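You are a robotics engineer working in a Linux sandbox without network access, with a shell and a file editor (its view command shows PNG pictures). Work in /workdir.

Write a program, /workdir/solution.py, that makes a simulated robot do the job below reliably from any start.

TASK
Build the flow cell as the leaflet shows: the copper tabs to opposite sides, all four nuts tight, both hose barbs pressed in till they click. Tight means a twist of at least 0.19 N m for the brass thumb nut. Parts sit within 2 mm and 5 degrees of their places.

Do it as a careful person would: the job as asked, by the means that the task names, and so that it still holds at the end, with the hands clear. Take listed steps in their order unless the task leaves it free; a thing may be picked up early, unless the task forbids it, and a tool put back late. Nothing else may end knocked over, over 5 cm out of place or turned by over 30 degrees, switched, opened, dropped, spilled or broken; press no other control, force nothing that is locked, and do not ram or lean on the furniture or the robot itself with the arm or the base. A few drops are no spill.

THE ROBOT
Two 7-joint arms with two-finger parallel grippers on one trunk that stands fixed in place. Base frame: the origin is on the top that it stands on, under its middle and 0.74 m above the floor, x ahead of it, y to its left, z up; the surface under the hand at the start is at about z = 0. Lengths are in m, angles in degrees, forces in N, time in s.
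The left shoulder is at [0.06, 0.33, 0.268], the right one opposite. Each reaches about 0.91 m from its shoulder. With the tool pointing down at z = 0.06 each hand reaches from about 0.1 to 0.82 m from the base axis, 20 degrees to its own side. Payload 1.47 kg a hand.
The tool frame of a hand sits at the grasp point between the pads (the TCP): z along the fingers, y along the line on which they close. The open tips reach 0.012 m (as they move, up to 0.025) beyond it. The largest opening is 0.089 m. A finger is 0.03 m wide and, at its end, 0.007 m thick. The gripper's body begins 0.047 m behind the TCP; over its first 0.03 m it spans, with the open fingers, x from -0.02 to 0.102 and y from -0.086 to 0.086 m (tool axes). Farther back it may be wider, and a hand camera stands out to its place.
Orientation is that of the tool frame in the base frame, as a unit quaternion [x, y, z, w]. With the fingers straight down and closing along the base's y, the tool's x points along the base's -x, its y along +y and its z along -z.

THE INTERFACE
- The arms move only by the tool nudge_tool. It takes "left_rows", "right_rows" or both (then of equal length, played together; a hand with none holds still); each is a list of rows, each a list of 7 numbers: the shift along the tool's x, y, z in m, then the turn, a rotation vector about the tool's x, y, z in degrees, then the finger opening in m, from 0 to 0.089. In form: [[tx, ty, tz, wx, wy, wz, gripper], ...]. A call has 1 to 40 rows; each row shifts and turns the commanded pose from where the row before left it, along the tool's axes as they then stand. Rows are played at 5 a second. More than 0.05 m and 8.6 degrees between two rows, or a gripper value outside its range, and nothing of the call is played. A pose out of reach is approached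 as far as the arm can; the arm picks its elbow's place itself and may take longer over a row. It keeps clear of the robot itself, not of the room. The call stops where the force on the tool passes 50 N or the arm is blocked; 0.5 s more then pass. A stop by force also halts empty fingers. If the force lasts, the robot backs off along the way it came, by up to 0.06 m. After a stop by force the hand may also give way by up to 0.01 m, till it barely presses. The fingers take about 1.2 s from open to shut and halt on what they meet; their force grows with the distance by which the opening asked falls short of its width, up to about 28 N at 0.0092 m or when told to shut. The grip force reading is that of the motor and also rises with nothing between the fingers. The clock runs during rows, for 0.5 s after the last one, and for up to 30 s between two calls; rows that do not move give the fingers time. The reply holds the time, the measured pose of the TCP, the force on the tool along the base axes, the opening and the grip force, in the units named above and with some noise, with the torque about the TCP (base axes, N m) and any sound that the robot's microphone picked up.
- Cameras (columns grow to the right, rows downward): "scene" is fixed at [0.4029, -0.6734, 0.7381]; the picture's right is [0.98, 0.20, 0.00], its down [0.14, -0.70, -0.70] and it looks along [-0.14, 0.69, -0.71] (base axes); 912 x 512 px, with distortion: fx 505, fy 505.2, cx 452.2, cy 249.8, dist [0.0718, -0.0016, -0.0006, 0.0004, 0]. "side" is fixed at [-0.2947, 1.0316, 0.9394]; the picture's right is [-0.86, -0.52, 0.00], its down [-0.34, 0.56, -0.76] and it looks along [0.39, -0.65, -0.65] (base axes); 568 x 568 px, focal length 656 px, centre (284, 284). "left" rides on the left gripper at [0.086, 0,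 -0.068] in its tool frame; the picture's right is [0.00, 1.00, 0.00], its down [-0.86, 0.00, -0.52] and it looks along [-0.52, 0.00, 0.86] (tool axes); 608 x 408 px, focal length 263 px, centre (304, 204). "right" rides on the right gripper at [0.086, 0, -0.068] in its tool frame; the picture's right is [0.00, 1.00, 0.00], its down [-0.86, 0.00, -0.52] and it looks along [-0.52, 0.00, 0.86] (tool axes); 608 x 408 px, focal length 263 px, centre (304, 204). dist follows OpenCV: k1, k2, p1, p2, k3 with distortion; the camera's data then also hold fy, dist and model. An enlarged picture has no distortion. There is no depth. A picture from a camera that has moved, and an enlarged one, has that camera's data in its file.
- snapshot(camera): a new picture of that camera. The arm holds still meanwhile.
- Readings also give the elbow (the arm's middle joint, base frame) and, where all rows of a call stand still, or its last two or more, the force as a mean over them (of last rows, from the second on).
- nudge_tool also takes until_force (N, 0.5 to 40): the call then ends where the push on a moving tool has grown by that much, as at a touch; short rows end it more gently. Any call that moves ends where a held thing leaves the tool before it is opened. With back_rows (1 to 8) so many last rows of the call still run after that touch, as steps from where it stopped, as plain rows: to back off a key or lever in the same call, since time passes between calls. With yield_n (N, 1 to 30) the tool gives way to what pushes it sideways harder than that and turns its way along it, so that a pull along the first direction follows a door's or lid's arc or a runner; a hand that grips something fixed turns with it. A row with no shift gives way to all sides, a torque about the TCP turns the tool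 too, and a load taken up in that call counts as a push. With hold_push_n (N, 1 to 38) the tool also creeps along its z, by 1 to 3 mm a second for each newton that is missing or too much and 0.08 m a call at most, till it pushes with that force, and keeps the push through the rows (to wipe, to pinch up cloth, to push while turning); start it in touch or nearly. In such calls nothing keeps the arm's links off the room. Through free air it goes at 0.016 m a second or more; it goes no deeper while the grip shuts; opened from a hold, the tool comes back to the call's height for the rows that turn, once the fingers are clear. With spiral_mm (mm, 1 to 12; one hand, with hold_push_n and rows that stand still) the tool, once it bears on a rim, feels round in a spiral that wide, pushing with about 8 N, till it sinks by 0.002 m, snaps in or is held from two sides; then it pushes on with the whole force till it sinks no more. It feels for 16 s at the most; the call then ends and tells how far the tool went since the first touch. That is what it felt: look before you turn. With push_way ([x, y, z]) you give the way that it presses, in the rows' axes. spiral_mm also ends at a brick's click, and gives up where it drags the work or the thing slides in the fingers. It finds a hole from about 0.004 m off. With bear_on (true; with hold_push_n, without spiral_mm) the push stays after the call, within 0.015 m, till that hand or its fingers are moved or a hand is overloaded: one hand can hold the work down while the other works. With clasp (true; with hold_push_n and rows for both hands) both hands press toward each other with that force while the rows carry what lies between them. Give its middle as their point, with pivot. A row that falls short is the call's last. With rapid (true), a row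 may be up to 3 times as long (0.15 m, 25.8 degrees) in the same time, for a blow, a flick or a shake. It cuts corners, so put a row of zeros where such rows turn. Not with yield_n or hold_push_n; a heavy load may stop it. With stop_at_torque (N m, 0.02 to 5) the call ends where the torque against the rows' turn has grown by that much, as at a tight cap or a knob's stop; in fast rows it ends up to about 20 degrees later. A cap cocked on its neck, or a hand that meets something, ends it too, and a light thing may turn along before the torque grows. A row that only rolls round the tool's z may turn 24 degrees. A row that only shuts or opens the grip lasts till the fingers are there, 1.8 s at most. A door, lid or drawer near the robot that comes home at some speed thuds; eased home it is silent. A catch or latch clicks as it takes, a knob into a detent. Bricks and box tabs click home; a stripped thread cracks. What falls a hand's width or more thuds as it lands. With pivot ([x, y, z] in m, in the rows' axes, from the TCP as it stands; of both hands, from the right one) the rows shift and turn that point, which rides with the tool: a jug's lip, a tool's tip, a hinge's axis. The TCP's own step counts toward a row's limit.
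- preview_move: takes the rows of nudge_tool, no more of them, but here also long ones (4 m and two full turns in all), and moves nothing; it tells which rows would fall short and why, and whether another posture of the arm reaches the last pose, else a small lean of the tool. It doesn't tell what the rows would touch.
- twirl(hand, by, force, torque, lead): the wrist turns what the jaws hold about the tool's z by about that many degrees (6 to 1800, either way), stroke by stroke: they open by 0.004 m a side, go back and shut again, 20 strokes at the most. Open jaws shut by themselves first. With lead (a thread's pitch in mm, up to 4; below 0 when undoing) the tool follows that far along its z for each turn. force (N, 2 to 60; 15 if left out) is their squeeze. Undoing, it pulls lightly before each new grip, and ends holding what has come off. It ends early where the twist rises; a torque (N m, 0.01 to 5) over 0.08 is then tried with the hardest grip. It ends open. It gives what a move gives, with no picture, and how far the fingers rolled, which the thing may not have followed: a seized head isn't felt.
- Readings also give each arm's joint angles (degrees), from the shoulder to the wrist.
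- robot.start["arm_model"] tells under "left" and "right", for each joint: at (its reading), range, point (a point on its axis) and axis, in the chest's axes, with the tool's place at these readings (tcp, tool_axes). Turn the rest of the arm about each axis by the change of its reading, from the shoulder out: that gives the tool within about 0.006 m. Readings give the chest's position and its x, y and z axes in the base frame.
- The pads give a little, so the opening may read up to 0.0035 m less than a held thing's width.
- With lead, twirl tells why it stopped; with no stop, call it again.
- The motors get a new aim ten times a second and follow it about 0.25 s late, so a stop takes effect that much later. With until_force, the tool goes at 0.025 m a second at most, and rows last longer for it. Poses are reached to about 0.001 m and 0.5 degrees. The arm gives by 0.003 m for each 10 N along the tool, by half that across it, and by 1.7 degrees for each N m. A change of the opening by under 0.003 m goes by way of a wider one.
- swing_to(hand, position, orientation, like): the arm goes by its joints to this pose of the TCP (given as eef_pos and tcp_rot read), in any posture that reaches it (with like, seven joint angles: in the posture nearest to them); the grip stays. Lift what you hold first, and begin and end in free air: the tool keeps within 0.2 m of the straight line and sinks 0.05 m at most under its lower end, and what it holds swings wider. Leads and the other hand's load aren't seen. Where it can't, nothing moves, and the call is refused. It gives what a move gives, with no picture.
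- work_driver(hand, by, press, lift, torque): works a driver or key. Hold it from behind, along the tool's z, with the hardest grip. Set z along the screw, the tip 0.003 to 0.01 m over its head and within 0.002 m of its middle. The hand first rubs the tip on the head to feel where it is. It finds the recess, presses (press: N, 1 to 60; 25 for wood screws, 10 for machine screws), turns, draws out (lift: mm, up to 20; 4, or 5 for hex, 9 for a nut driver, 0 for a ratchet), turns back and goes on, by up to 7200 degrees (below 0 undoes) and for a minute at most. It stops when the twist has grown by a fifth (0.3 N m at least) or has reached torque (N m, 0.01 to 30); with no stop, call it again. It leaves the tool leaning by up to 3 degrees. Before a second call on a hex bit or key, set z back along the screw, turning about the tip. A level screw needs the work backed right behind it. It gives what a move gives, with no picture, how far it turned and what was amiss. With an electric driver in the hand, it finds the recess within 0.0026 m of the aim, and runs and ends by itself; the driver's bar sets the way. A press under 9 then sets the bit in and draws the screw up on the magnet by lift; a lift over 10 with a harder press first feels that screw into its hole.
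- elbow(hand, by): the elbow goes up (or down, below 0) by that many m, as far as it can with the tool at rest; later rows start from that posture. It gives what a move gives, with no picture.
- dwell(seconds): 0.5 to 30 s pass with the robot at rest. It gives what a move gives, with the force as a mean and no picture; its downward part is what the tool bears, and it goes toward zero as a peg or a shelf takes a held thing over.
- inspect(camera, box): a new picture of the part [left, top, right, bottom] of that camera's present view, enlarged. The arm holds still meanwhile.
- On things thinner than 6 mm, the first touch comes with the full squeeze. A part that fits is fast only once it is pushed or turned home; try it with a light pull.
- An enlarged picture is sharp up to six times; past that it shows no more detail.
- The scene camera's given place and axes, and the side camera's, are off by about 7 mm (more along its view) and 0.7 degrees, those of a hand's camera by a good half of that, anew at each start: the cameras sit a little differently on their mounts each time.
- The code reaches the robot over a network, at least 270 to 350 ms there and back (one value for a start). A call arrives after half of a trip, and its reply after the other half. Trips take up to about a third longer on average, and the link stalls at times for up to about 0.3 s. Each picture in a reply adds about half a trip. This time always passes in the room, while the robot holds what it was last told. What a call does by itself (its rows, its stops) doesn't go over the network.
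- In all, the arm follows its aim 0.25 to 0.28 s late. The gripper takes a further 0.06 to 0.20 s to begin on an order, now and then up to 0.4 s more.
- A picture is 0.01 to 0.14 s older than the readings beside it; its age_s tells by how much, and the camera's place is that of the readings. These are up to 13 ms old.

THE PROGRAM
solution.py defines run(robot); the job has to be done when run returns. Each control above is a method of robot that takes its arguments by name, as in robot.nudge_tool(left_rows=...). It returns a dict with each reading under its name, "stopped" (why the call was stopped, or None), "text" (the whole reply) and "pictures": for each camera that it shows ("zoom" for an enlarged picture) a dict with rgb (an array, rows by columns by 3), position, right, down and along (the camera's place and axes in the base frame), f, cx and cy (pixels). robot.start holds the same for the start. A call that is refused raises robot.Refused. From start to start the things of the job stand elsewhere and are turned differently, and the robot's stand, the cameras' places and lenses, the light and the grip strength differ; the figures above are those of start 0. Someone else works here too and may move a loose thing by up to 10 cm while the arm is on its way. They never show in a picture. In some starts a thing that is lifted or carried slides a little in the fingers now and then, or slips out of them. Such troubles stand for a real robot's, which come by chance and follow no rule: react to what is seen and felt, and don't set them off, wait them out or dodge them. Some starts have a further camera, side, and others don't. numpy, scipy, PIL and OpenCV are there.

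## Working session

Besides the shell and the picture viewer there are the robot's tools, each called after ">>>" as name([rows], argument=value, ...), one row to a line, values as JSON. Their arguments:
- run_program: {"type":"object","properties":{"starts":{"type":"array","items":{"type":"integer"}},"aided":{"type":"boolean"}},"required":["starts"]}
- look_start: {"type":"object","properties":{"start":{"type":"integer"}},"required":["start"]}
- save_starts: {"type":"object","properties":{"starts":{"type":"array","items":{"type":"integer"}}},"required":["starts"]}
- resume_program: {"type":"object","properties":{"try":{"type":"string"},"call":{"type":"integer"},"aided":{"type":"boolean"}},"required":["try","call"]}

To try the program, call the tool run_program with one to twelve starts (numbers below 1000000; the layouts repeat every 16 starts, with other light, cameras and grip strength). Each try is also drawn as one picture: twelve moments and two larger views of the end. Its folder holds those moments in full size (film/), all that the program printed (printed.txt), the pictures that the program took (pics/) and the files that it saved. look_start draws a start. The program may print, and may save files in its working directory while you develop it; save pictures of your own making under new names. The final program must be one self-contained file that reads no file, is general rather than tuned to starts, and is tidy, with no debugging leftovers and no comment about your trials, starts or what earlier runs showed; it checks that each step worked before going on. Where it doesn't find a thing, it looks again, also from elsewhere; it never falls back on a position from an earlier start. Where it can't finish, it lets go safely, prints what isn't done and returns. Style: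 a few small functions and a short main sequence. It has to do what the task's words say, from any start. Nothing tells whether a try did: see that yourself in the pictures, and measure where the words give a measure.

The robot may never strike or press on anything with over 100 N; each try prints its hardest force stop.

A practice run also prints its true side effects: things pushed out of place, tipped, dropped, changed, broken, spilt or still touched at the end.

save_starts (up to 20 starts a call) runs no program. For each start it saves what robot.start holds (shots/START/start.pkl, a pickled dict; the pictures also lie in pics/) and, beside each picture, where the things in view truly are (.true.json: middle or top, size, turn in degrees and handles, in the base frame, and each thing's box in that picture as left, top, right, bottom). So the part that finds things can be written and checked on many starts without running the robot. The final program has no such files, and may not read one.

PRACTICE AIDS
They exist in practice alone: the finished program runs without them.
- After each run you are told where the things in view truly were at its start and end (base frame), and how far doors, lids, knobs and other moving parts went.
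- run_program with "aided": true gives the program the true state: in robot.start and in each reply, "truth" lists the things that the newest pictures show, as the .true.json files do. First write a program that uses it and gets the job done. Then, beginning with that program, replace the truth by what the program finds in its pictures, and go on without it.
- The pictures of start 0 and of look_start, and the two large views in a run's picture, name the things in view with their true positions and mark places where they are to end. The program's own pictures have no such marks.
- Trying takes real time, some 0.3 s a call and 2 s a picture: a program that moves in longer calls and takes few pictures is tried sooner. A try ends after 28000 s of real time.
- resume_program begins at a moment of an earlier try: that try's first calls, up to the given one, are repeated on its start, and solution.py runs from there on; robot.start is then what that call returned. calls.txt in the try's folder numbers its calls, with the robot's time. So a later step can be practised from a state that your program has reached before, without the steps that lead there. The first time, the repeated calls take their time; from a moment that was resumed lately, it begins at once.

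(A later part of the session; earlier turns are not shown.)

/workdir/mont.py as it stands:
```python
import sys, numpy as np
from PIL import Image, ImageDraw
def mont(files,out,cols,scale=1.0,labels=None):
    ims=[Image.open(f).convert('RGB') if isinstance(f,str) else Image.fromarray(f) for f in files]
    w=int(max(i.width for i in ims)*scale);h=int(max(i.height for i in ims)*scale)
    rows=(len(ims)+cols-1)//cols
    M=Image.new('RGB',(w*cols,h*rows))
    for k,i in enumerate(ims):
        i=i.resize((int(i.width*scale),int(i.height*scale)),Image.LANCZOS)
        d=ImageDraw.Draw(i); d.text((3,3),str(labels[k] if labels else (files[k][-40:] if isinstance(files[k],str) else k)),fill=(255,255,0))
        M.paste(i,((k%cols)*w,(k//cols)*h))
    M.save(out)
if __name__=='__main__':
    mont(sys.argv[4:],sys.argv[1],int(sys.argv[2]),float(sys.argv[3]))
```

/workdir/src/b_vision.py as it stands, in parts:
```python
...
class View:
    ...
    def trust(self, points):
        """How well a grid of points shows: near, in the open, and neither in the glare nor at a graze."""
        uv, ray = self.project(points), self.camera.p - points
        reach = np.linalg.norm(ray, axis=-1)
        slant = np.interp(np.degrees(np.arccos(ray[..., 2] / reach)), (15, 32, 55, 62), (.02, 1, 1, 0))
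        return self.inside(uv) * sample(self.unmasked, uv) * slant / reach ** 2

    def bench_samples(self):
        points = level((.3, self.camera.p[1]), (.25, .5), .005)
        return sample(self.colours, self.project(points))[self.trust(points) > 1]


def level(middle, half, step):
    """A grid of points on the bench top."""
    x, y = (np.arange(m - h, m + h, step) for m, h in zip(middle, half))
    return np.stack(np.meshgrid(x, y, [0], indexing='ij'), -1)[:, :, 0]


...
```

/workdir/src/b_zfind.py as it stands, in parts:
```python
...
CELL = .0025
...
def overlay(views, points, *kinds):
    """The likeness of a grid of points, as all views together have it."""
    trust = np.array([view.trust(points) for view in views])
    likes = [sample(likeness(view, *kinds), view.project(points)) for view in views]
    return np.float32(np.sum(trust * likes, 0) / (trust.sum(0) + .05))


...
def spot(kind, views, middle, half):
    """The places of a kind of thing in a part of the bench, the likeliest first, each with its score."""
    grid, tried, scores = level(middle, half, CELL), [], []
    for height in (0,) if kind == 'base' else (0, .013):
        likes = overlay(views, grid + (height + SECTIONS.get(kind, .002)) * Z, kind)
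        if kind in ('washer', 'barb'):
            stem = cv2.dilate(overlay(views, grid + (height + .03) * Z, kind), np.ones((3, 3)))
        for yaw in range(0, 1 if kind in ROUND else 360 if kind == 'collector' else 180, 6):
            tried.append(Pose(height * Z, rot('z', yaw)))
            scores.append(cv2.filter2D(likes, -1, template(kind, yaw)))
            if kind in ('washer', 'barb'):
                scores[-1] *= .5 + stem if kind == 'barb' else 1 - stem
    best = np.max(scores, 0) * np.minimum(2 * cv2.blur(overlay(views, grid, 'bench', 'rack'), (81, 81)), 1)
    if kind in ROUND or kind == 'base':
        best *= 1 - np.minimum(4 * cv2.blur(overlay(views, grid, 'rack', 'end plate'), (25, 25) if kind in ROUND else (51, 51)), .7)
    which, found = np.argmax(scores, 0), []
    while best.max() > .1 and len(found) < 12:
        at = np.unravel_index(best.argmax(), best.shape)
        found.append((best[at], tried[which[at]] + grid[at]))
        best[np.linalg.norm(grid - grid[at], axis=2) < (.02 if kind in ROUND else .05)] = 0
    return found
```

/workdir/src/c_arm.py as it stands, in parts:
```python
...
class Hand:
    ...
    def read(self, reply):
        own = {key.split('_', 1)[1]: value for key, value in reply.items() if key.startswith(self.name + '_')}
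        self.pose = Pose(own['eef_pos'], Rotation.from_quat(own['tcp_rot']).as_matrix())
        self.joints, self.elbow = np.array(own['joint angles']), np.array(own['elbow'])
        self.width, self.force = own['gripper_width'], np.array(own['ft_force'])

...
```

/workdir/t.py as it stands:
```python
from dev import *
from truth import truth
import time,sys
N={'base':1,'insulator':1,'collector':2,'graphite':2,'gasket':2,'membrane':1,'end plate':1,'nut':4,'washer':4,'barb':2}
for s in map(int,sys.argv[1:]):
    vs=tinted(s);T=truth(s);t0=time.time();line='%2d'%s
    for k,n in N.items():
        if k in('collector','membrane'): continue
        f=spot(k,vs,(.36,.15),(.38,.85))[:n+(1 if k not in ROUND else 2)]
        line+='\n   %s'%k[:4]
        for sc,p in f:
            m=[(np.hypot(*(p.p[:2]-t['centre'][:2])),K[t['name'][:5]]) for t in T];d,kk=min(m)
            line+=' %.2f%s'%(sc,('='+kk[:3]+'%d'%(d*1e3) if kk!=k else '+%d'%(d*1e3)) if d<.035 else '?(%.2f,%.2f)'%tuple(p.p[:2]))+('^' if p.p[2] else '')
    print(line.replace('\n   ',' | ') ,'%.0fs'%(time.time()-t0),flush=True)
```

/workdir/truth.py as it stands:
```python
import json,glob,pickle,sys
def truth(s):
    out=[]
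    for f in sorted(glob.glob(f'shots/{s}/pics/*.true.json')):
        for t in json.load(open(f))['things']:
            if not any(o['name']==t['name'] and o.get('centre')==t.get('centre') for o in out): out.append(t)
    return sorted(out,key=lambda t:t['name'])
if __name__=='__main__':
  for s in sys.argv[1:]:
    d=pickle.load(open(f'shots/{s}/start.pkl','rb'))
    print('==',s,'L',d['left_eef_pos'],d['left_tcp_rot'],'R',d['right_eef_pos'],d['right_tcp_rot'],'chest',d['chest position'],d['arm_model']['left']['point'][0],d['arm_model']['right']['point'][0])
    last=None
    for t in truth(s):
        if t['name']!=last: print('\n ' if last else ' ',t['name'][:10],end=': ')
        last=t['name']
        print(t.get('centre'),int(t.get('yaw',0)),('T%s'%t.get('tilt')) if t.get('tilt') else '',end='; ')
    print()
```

View /workdir/v/a.png

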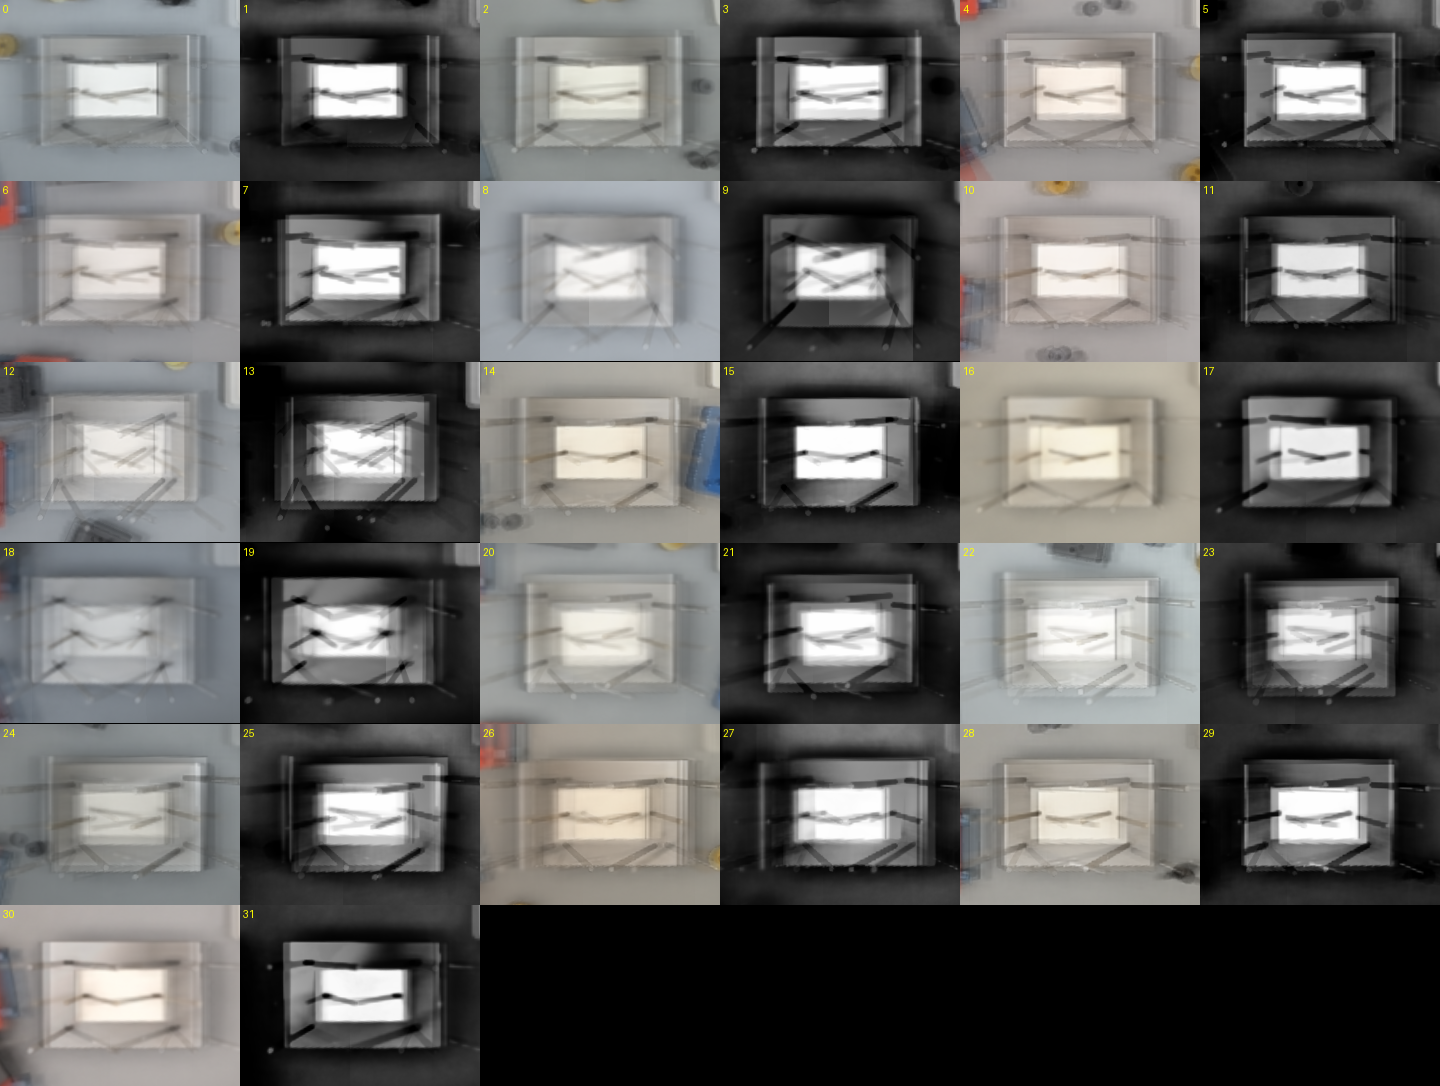

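```bash
cd /workdir; python3 - <<'E'
s=open('src/b_vision.py').read()
s=s.replace("(15, 32, 55, 62), (.02, 1, 1, 0))","(24, 41, 55, 62), (.03, 1, 1, 0))").replace("* slant / reach ** 2","* slant / reach").replace("self.trust(points) > 1]","self.trust(points) > .5]")
open('src/b_vision.py','w').write(s)
s=open('src/b_zfind.py').read()
s=s.replace("    best = np.max(scores, 0) * np.minimum(2 * cv2.blur(overlay(views, grid, 'bench', 'rack'), (81, 81)), 1)\n","    best = np.max(scores, 0)\n").replace("(trust.sum(0) + .05)","(trust.sum(0) + .01)").replace("len(found) < 12","len(found) < 40")
s+='''

def bulky(views, grid):
    """How high the big things round the work may stand: they rise steeply from the bench top that shows."""
    floor = cv2.blur(overlay(views, grid, 'bench', 'rack', 'end plate', 'gasket', 'collector', 'membrane'), (3, 3)) > .45
    labels = cv2.connectedComponents(np.uint8(floor), connectivity=4)[1]
    depth = CELL * cv2.distanceTransform(np.uint8(labels != np.bincount(labels[floor]).argmax()), cv2.DIST_L2, 5)
    near = CELL * cv2.distanceTransform(np.uint8(depth < .064), cv2.DIST_L2, 5) < .09
    return np.minimum(2.4 * depth, .28) * near
'''
open('src/b_zfind.py','w').write(s)
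s=open('t.py').read().replace("t0=time.time();","t0=time.time();G=level((.36,.15),(.42,.9),CELL);H=bulky(vs,G);cv2.imwrite('/tmp/h%d.png'%s,(np.dstack([H*900+(H>0)*50,overlay(vs,G,'bench')*120,H*0]).clip(0,255))[::-1,::-1]);TP=G[H>0][:,:2];").replace("f=spot(k,vs,(.36,.15),(.38,.85))[","f=[x for x in spot(k,vs,(.36,.15),(.38,.85)) if np.linalg.norm(TP-x[1].p[:2],axis=1).min()>.005][")
open('t.py','w').write(s)
E
(python3 t.py 0 1 2 3 4 5 6 7 > /tmp/a.txt &  python3 t.py 8 9 10 11 12 13 14 15 > /tmp/b.txt; wait); cat /tmp/a.txt /tmp/b.txt | sed 's/  */ /g; s/0\././g; s/| gask[^|]*//; s/| end[^|]*//; s/| insu[^|]*//'; python3 mont.py v/a.png 3 .75 $(for i in $(seq 0 15); do echo /tmp/h$i.png; done)
```

```text
 0 | base .74?(.31,.08) .37?(.42,-.27) | grap .83+9 .73+2 .34?(.29,-.70)^ | nut .64?(.14,.05) .62+3 .57+1 .57+4 .40=mem32 .38?(.14,.52) | wash .70+4 .61+5 .60+3 .53?(.40,.03)^ .53+2 .42?(.30,-.70)^ | barb 1.23?(.22,-.70)^ 1.20?(.26,-.70) 1.02?(.30,-.70) 1.01?(.44,-.36) 17s
 1 | base .59?(.31,.28) .23?(.46,-.08) | grap .79+0^ .61+1^ .23?(.28,-.37) | nut .64+1 .59+2^ .55?(.36,.08) .49+2 .44?(.11,.69) .39=mem29^ | wash .56+2 .44+0 .40?(.66,.82)^ .39?(.05,.82)^ .37?(.62,.82)^ .36?(.14,.82)^ | barb .41=was19 .39?(.66,.82) .35?(.05,.83) .35?(.24,.17) 17s
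 2 | base .61?(.31,.28) .26?(.42,-.08) | grap .78+2^ .60+3^ .31?(.46,.69) | nut .68+2 .67?(.22,.16) .65+0 .50+1 .42?(.18,.70) .39?(.12,.67) | wash .68+1 .68+1 .67+2 .67+2 .39?(.49,.61)^ .35?(.34,.11)^ | barb .92?(.35,.07) .83?(.34,.11) .53?(.49,.61) .50?(.34,.09)^ 17s
 3 | base .57?(.31,-.12) .37?(.42,-.46) | grap .80+4 .70+8 .28?(.42,-.07)^ | nut .70+5 .67+2 .66+2 .52?(.35,-.24) .41+24^ .31+22^ | wash .71+4 .60+6 .54+3 .47?(.30,-.34)^ .44?(.20,-.29)^ .44+3 | barb .71?(.30,-.34) .68?(.20,-.28) .51=was18 .50?(.08,-.70) 16s
 4 | base .58?(.26,.08) .36?(.38,-.07) | grap .81+2 .58+2^ .24?(.03,-.01) | nut .66?(.27,-.37)^ .52+1^ .52+3 .48+2 .38=mem31 .31?(.18,.54) | wash .68+1^ .52+3 .46+23 .45+1 .41+1^ .32?(.31,-.58)^ | barb 1.01?(.27,-.33) .70=was1 .61?(.51,-.17)^ .49=was2 17s
 5 | base .60?(.31,.18) .41?(.35,-.56) | grap .77+7 .68+0^ .24?(.19,.58)^ | nut .67+1 .67+1 .67?(.46,.21) .64+2 .43?(.25,.60) .41?(.31,.60) | wash .74+3 .70+3 .68+3 .51?(.30,-.04)^ .48+3^ .42?(.64,-.08)^ | barb .96?(.30,-.04) .77?(.64,-.08) .62?(-.02,-.54)^ .60?(.23,-.57)^ 17s
 6 | base .51?(.26,-.02) .32?(.35,-.36) | grap .68+6 .50+10^ .31?(.32,.08)^ | nut .65+4 .59?(.31,-.26)^ .54+2 .51+3 .32+20^ .29?(.26,.40)^ | wash .76+5 .61+5 .55+5 .49+2^ .44?(.27,-.17)^ .43+22^ | barb .73=was17 .58?(.27,-.16) .52=was17 .48?(.46,-.27) 17s
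 7 | base .65?(.31,-.02) .35?(.42,-.37) | grap .62+0^ .59+3^ .21?(.32,-.67) | nut .77+4 .77+0 .76?(.50,-.27) .72+2^ .29+18^ .28=mem33 | wash .73+0 .70+1 .69+1 .61+3^ .57?(.20,-.27)^ .56?(.58,-.34)^ | barb 1.04?(.20,-.27) .88?(.58,-.34) .60=was3 .52=was13 17s
 8 | base .54?(.31,.48) .29?(.42,.33) | grap .93+4 .59+6^ .24?(.62,.65)^ | nut .57+2^ .56?(.42,.06) .54+0 .51+3 .47=mem34 .46?(.15,.87) | wash .62+1 .59+2 .52+2 .49+2 .44?(.47,.06)^ .42?(.22,.11)^ | barb .83?(.47,.07) .70?(.22,.11) .46=was3 .46?(.60,.66) 17s
 9 | base .36?(.26,.33) .27?(.37,.17) | grap .82+11 .64+2 .27?(.36,.43) | nut .64+3 .47?(.05,.71) .47=mem32 .46+2 .41?(.28,-.10) .35+6 | wash .51?(.46,.07) .38?(.56,.06) .37+4 .36?(.38,.63) .33?(.02,.87)^ .32+13 | barb .47?(.45,.06) .40?(.28,-.59) .39?(.56,.05) .37?(.64,.86)^ 16s
10 | base .55?(.31,.18) .40?(.35,-.56) | grap .73+1 .45+8 .24?(.42,.17)^ | nut .63+4^ .62+2 .57+2 .52?(.41,.10) .32?(.21,.55)^ .23=mem33^ | wash .66+2 .57+1 .55+5^ .50?(.19,-.13)^ .43?(.55,-.10)^ .40+5 | barb 1.00?(.55,-.10) .78?(.19,-.12) .64?(.23,-.57)^ .60?(.27,-.57)^ 16s
11 | base .44?(.31,-.02) .38?(.42,-.37) | grap .74+2 .69+5 .23?(.03,-.02) | nut .74?(.62,-.31)^ .65+7 .64+5^ .49+1^ .43+12^ .34+19 | wash .64+8^ .41?(.33,-.39) .41+7 .37+3 .33+3^ .32?(.18,-.17)^ | barb 1.07?(.33,-.36)^ .74?(.18,-.17) .73=was8 .45=was3 16s
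12 | base .55?(.31,-.01) .31?(.42,-.17) | grap .70+6 .68+3 .20?(.03,-.02) | nut .65+4^ .50+4 .47+5^ .34?(.37,-.18)^ .31+20 .31+17 | wash .56+4^ .45+4^ .40+5^ .37?(.56,-.38)^ .33?(.23,-.36)^ .32?(.36,-.67)^ | barb .93?(.55,-.38) .92?(.24,-.36) .58=was4 .55=was4 17s
13 | base .60?(.31,-.01) .36?(.42,-.37) | grap .51+8 .45+13 .19?(.21,.36) | nut .45+2 .43?(.26,-.14) .43+7 .39+5 .35=mem31 .30+17^ | wash .64+4 .63+1 .58+5 .54?(.32,-.44) .42+6 .40?(.52,-.29)^ | barb 1.07?(.32,-.43) .90?(.52,-.29) .56=was8 .55=was2 16s
14 | base .57?(.31,.38) .32?(.41,.02) | grap .87+4 .59+15^ .25=ins34 | nut .71+2^ .71+2 .69+2 .65?(.44,.33) .44?(.31,.80)^ .44?(.24,.81) | wash .74+2 .73+3 .59+1^ .57+3 .55?(.20,-.01)^ .48?(.49,.73) | barb 1.12?(.20,-.01) .82?(.25,.28) .56=was1 .36?(.32,.72)^ 17s
15 | base .58?(.31,.47) .28?(.41,.12) | grap .58+9^ .48+5^ .24?(.25,-.54) | nut .66+5 .59+4 .58?(.44,.57) .51=mem32 .47?(.10,.87) .29+1 | wash .57+0 .49?(.54,.12)^ .49+7 .47?(.46,.44)^ .40+1 .35?(.24,-.57) | barb .78?(.46,.44) .65?(.54,.12) .36?(.46,.42)^ .35=was17 16s[ WARN:0@2.217] global loadsave.cpp:1063 imwrite_ Unsupported depth image for selected encoder is fallbacked to CV_8U.
[ WARN:0@2.407] global loadsave.cpp:1063 imwrite_ Unsupported depth image for selected encoder is fallbacked to CV_8U.
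```

View /workdir/v/a.png

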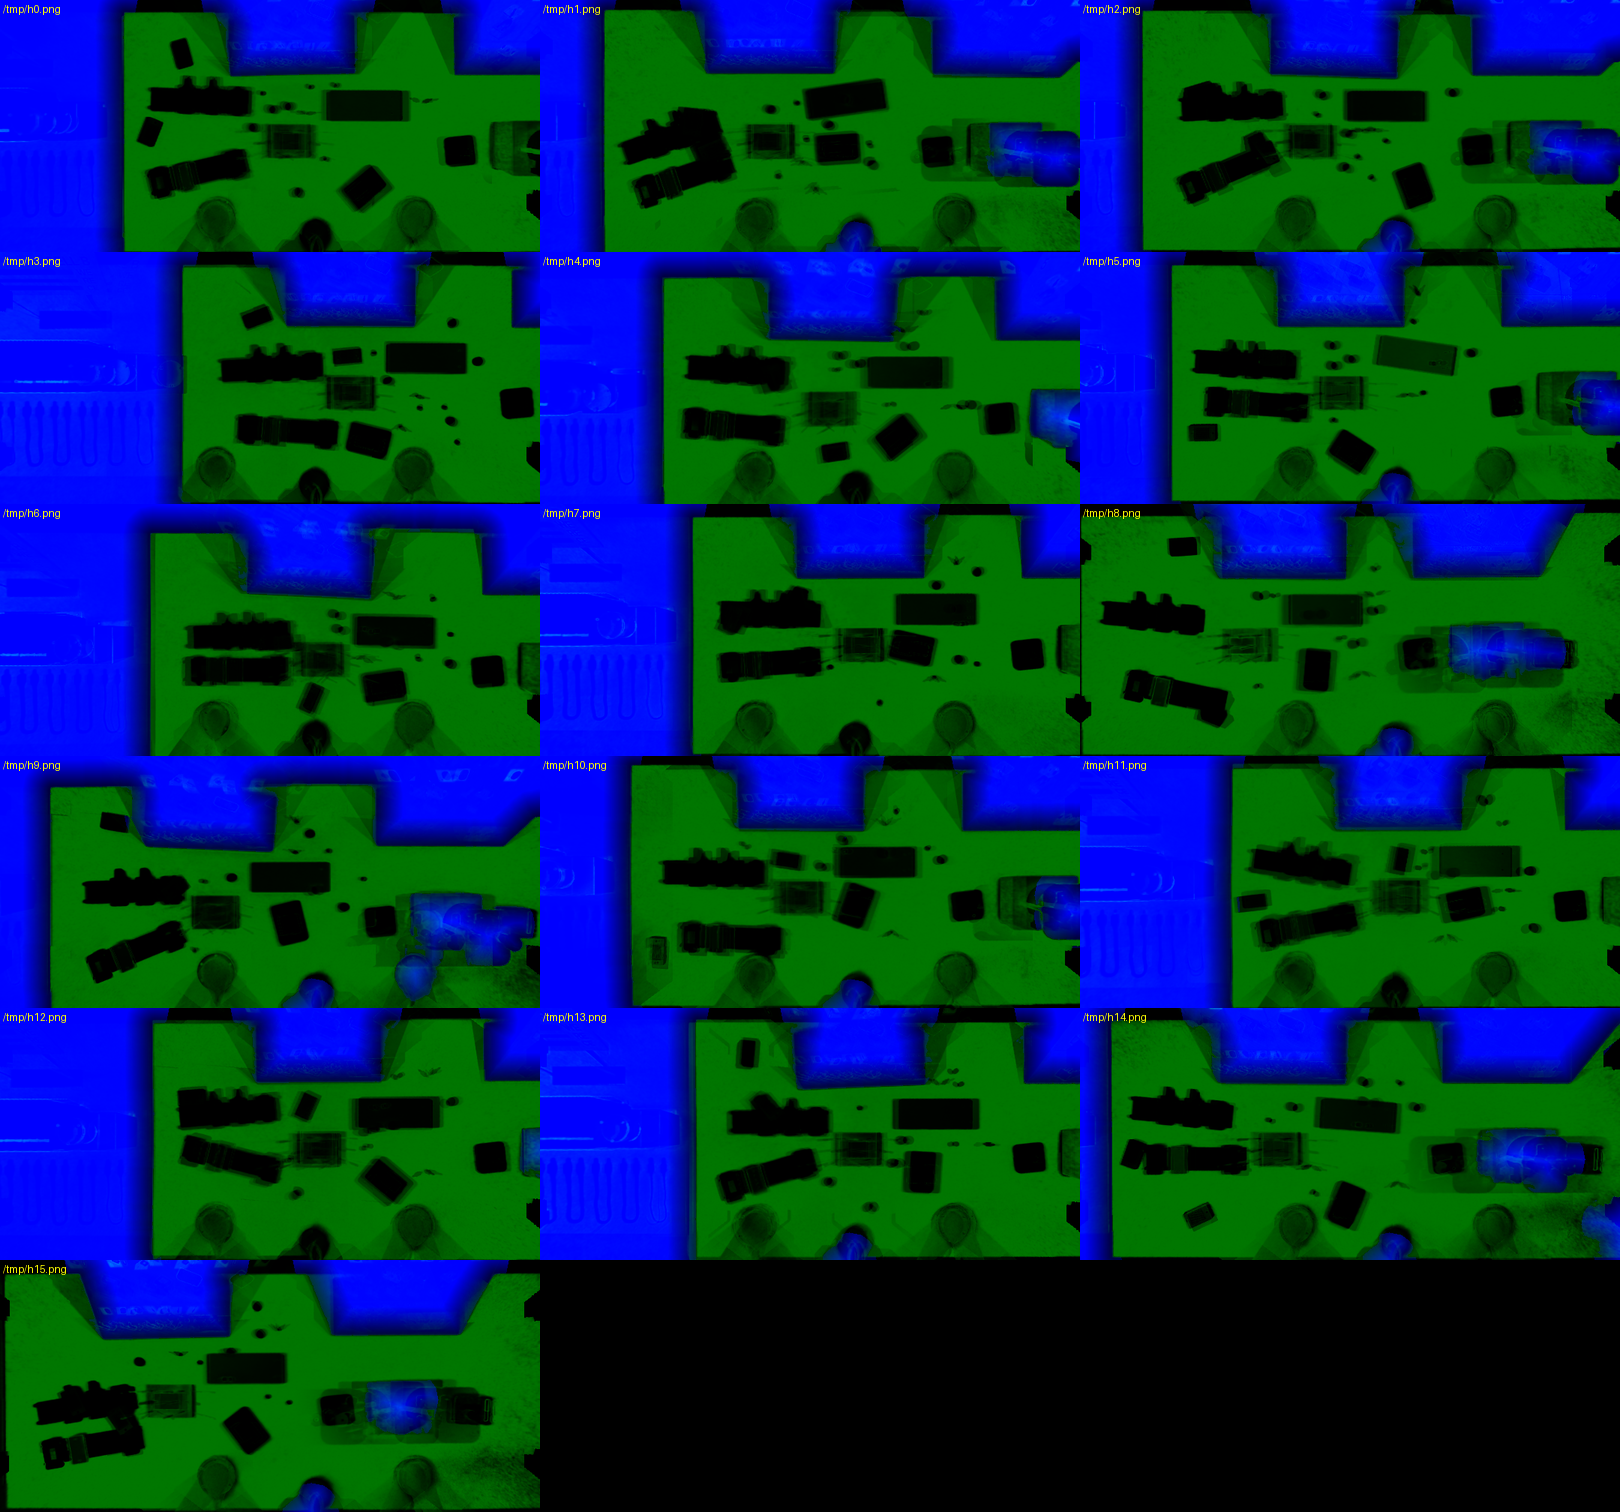

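```bash
cd /workdir; grep -l snap runs/01*/log.txt; f=$(grep -l snap runs/01*/log.txt | tail -1); grep -B14 -A4 snap $f | cut -c1-230; grep -E "twirl|fingers rolled" runs/019_start0/log.txt | cut -c1-420; grep -E "in hand|placed|measured" runs/01[5-7]*/log.txt | cut -d: -f2- | cut -c1-220 | tail -24
```

```text
runs/018_start0/log.txt
416 734s     r nudge 6 {'until_force': 4} (400.7 25.0 40.4 y-27.5 t0.3) F [-0.4  0.2 -0.6] w24.4/0 J [-77 -40 120 120 48 49 41]  
417 736s     r nudge 6 {'until_force': 4} (400.9 24.0 36.9 y-27.5 t0.3) F [ 0.3 -0.1  0.4] w24.4/0 J [-77 -40 120 120 48 48 41]  
417 736s at (400.6 24.7 36.3 y-27.7 t0.0) None
418 738s     r nudge 2  (400.9 24.1 36.9 y-27.5 t0.3) F [-0.5 -0.5  0.1] w14.2/28 J   
419 740s     r nudge 4  (400.4 24.8 48.4 y-27.5 t0.3) F [0.2 0.  1.4] w14.2/29 J   
421 747s     r nudge 31  (309.3 96.3 152.7 y179.8 t0.1) F [-0.6  0.6  0.3] w14.2/28 J [-77 -13 134 118 12 53 -129]  
422 748s     r nudge 2  (309.0 97.1 131.0 y179.8 t0.1) F [ 0.  -0.2 -0.2] w14.2/28 J   
423 748s in hand barb (-0.6 0.0 36.5 y-30.0 t0.0) -> (-0.7 0.5 36.1 y-30.0 t0.3) [0.2 0.2 0. ] 0.713 base (309.7 80.1 -0.0 y89.8 t0.0) 0.749
424 750s     r nudge 2  (308.8 96.9 127.5 y179.8 t0.1) F [ 0.1 -0.4  0.2] w14.2/28 J   
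425 751s     r nudge 2  (308.8 97.0 127.7 y179.8 t0.1) F [ 0.4 -0.7  1. ] w14.2/28 J   
426 753s     r nudge 2  (308.8 97.0 127.6 y-179.7 t0.1) F [ 0.2  0.7 -0.8] w14.2/28 J   
426 753s over (309.5 97.5 91.5 y-149.7 t0.1) want (309.5 96.8 95.0 y-150.0 t0.0)
427 755s     r nudge 9 {'until_force': 8} (309.2 96.9 120.7 y180.0 t0.4) F [-0.7 -0.1  0.2] w14.2/28 J [-80 -16 138 120 15 48 -131]  
427 755s entry (310.1 97.6 84.6 y-150.0 t0.4) None
428 758s     r nudge 13 {'until_force': 8} (309.1 97.3 117.0 y180.0 t0.4) F [-1.1  0.7  0.7] w14.2/28 J [-80 -17 138 120 15 48 -131] {'stopped': 'stopped in row 12 (right hand): FORCE', 'heard': 'snap', 'stopped in row 12 (right h
428 758s barb at (309.9 98.0 80.9 y-150.0 t0.4) [-1.1  0.7  0.7] stopped in row 12 (right hand): the force on the tool changed by as much as was asked; the commanded pose now lies on the row's line, as far along as the tool got
429 761s     r nudge 13 {'until_force': 8} (309.1 97.3 117.0 y180.0 t0.4) F [-0.1  0.2  0.8] w14.2/28 J [-80 -17 138 120 16 48 -131] {'stopped': 'stopped in row 9 (right hand): FORCE', 'stopped in row 9 (right hand)': "the force o
429 761s barb at (309.9 98.0 80.9 y-150.0 t0.4) [-0.1  0.2  0.8] stopped in row 9 (right hand): the force on the tool changed by as much as was asked; the commanded pose now lies on the row's line, as far along as the tool got
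430 763s     r nudge 13 {'until_force': 8} (308.9 97.3 117.0 y180.0 t0.4) F [-0.1  0.5  0.2] w14.2/28 J [-79 -17 137 120 16 48 -131] {'stopped': 'stopped in row 6 (right hand): FORCE', 'stopped in row 6 (right hand)': "the force o
403 714s     r twirl 0 {'by': 1800, 'lead': 1, 'force': 15, 'torque': 0.25} (342.0 27.5 118.9 y-140.5 t0.8) F [ 0.9  0.1 -1. ] w38.2/0 J  {'fingers rolled': 1140.0, 'strokes': 7} 
403 714s [time: 713.7 fingers rolled: 1140.0 strokes: 7] [0.040 0.000 0.030]
404 775s     r twirl 0 {'by': 1800, 'lead': 1, 'force': 15, 'torque': 0.25} (342.1 27.8 118.0 y-141.1 t0.8) F [-0.3 -0.6  0.1] w38.2/0 J  {'fingers rolled': 900.0, 'strokes': 6} 
404 775s [time: 775.0 fingers rolled: 900.0 strokes: 6] [-0.020 0.000 0.000]
405 834s     r twirl 0 {'by': 1800, 'lead': 1, 'force': 15, 'torque': 0.25} (342.2 27.7 116.8 y-6.2 t1.4) F [-0.6  0.9  0.3] w38.2/0 J  {'stopped': 'the twist at the wrist rose to the torque asked for', 'fingers rolled': 384.0, 'strokes': 7} 
405 834s [time: 834.4 fingers rolled: 384.0 strokes: 7 stopped: the twist at the wrist rose to the torque asked for] [0.020 0.010 0.020]
406 849s     r twirl 0 {'by': 200, 'lead': 1, 'force': 15, 'torque': 0.25} (341.7 27.8 116.7 y-36.7 t1.4) F [-0.4 -0.4  0.1] w38.2/0 J  {'stopped': 'the twist at the wrist rose to the torque asked for', 'fingers rolled': 29.0, 'strokes': 2} 
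406 849s [time: 848.6 fingers rolled: 29.0 strokes: 2 stopped: the twist at the wrist rose to the torque asked for] [0.020 0.040 0.000]
194 316s measured insulator (197.7 428.9 14.4 y13.2 t0.2) 0.989
203 332s in hand insulator (10.5 0.0 23.2 y-0.0 t15.0) -> (11.3 0.6 22.3 y0.2 t14.9) [-0.  -0.1  0.2] 0.924 base (309.4 79.4 0.0 y90.2 t0.0) 0.846
206 336s in hand insulator (11.3 0.6 22.3 y0.2 t14.9) -> (11.3 0.7 22.6 y0.2 t14.9) [-0.1 -0.   0. ] 0.926 base (309.2 79.8 0.0 y90.0 t0.0) 0.800
194 316s measured insulator (197.9 428.8 14.9 y13.1 t0.2) 0.991
203 332s in hand insulator (10.5 0.0 23.4 y-0.0 t15.0) -> (11.5 0.6 23.1 y-0.1 t14.8) [-0.1 -0.2 -0.1] 0.918 base (309.3 79.5 0.0 y90.1 t0.0) 0.810
212 345s placed (-0.6 -0.3 58.2 y179.8 t0.1) 0.960 base (309.5 79.3 -0.0 y90.1 t0.0) 0.877
238 388s measured end plate (155.1 -167.3 0.2 y129.2 t0.2) 0.894
247 405s in hand end plate (-15.5 0.0 39.1 y180.0 t15.0) -> (-15.5 -0.1 38.5 y-179.9 t14.7) [0.4 0.3 0.2] 0.874 base (309.1 79.3 0.0 y89.9 t0.0) 0.930
257 421s placed (0.7 -0.1 63.6 y179.8 t0.6) 0.887 base (309.8 79.8 0.0 y90.0 t0.0) 0.776
264 430s measured washer (466.6 172.1 0.2 y0.2 t0.3) 0.981
273 448s in hand washer (0.7 0.0 26.1 y150.0 t0.0) -> (-0.8 0.6 25.5 y150.0 t0.1) [ 0.1 -0.  -0. ] 0.963 base (309.2 79.4 0.0 y89.7 t0.0) 0.930
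282 462s placed (52.3 32.5 74.4 y80.0 t0.1) 0.933 base (309.4 79.5 0.0 y89.9 t0.0) 0.750
289 475s measured washer (487.3 10.9 0.4 y-1.1 t0.3) 0.991
298 489s in hand washer (-0.1 0.0 26.5 y150.0 t0.0) -> (-1.4 0.1 26.0 y150.0 t0.1) [-0.   0.1 -0. ] 0.786 base (310.1 79.7 0.0 y89.7 t0.0) 0.883
306 502s placed (-52.8 -32.5 74.6 y-140.3 t0.1) 0.841 base (309.4 80.5 -0.0 y90.2 t0.0) 0.860
313 509s measured washer (492.9 -73.0 0.6 y2.4 t0.7) 0.991
322 527s in hand washer (-0.4 0.0 36.4 y165.0 t0.0) -> (-0.5 -0.5 36.3 y165.0 t0.0) [ 0. -0.  0.] 0.462 base (309.0 79.7 -0.0 y89.9 t0.0) 0.680
332 542s placed (53.7 -32.8 74.7 y40.3 t0.2) 0.227 base (308.9 79.5 -0.0 y89.9 t0.0) 0.543
340 557s measured washer (250.0 -38.1 0.2 y1.5 t0.2) 1.000
349 573s in hand washer (0.3 0.0 25.7 y-165.0 t0.0) -> (-0.8 -0.0 25.5 y-165.0 t0.1) [ 0. -0.  0.] 0.925 base (309.4 80.0 -0.0 y90.6 t0.0) 0.685
357 586s placed (-51.8 33.8 75.6 y139.4 t0.1) 0.860 base (309.5 80.1 -0.0 y90.5 t0.0) 0.653
364 596s measured nut (412.0 135.7 -0.2 y-10.1 t2.9) 0.856
373 610s in hand nut (-0.5 0.0 31.4 y-15.0 t0.0) -> (-1.7 0.6 32.0 y-15.0 t0.4) [-0.1  0.4 -0. ] 0.763 base (309.3 79.7 -0.0 y89.8 t0.0) 0.868
```

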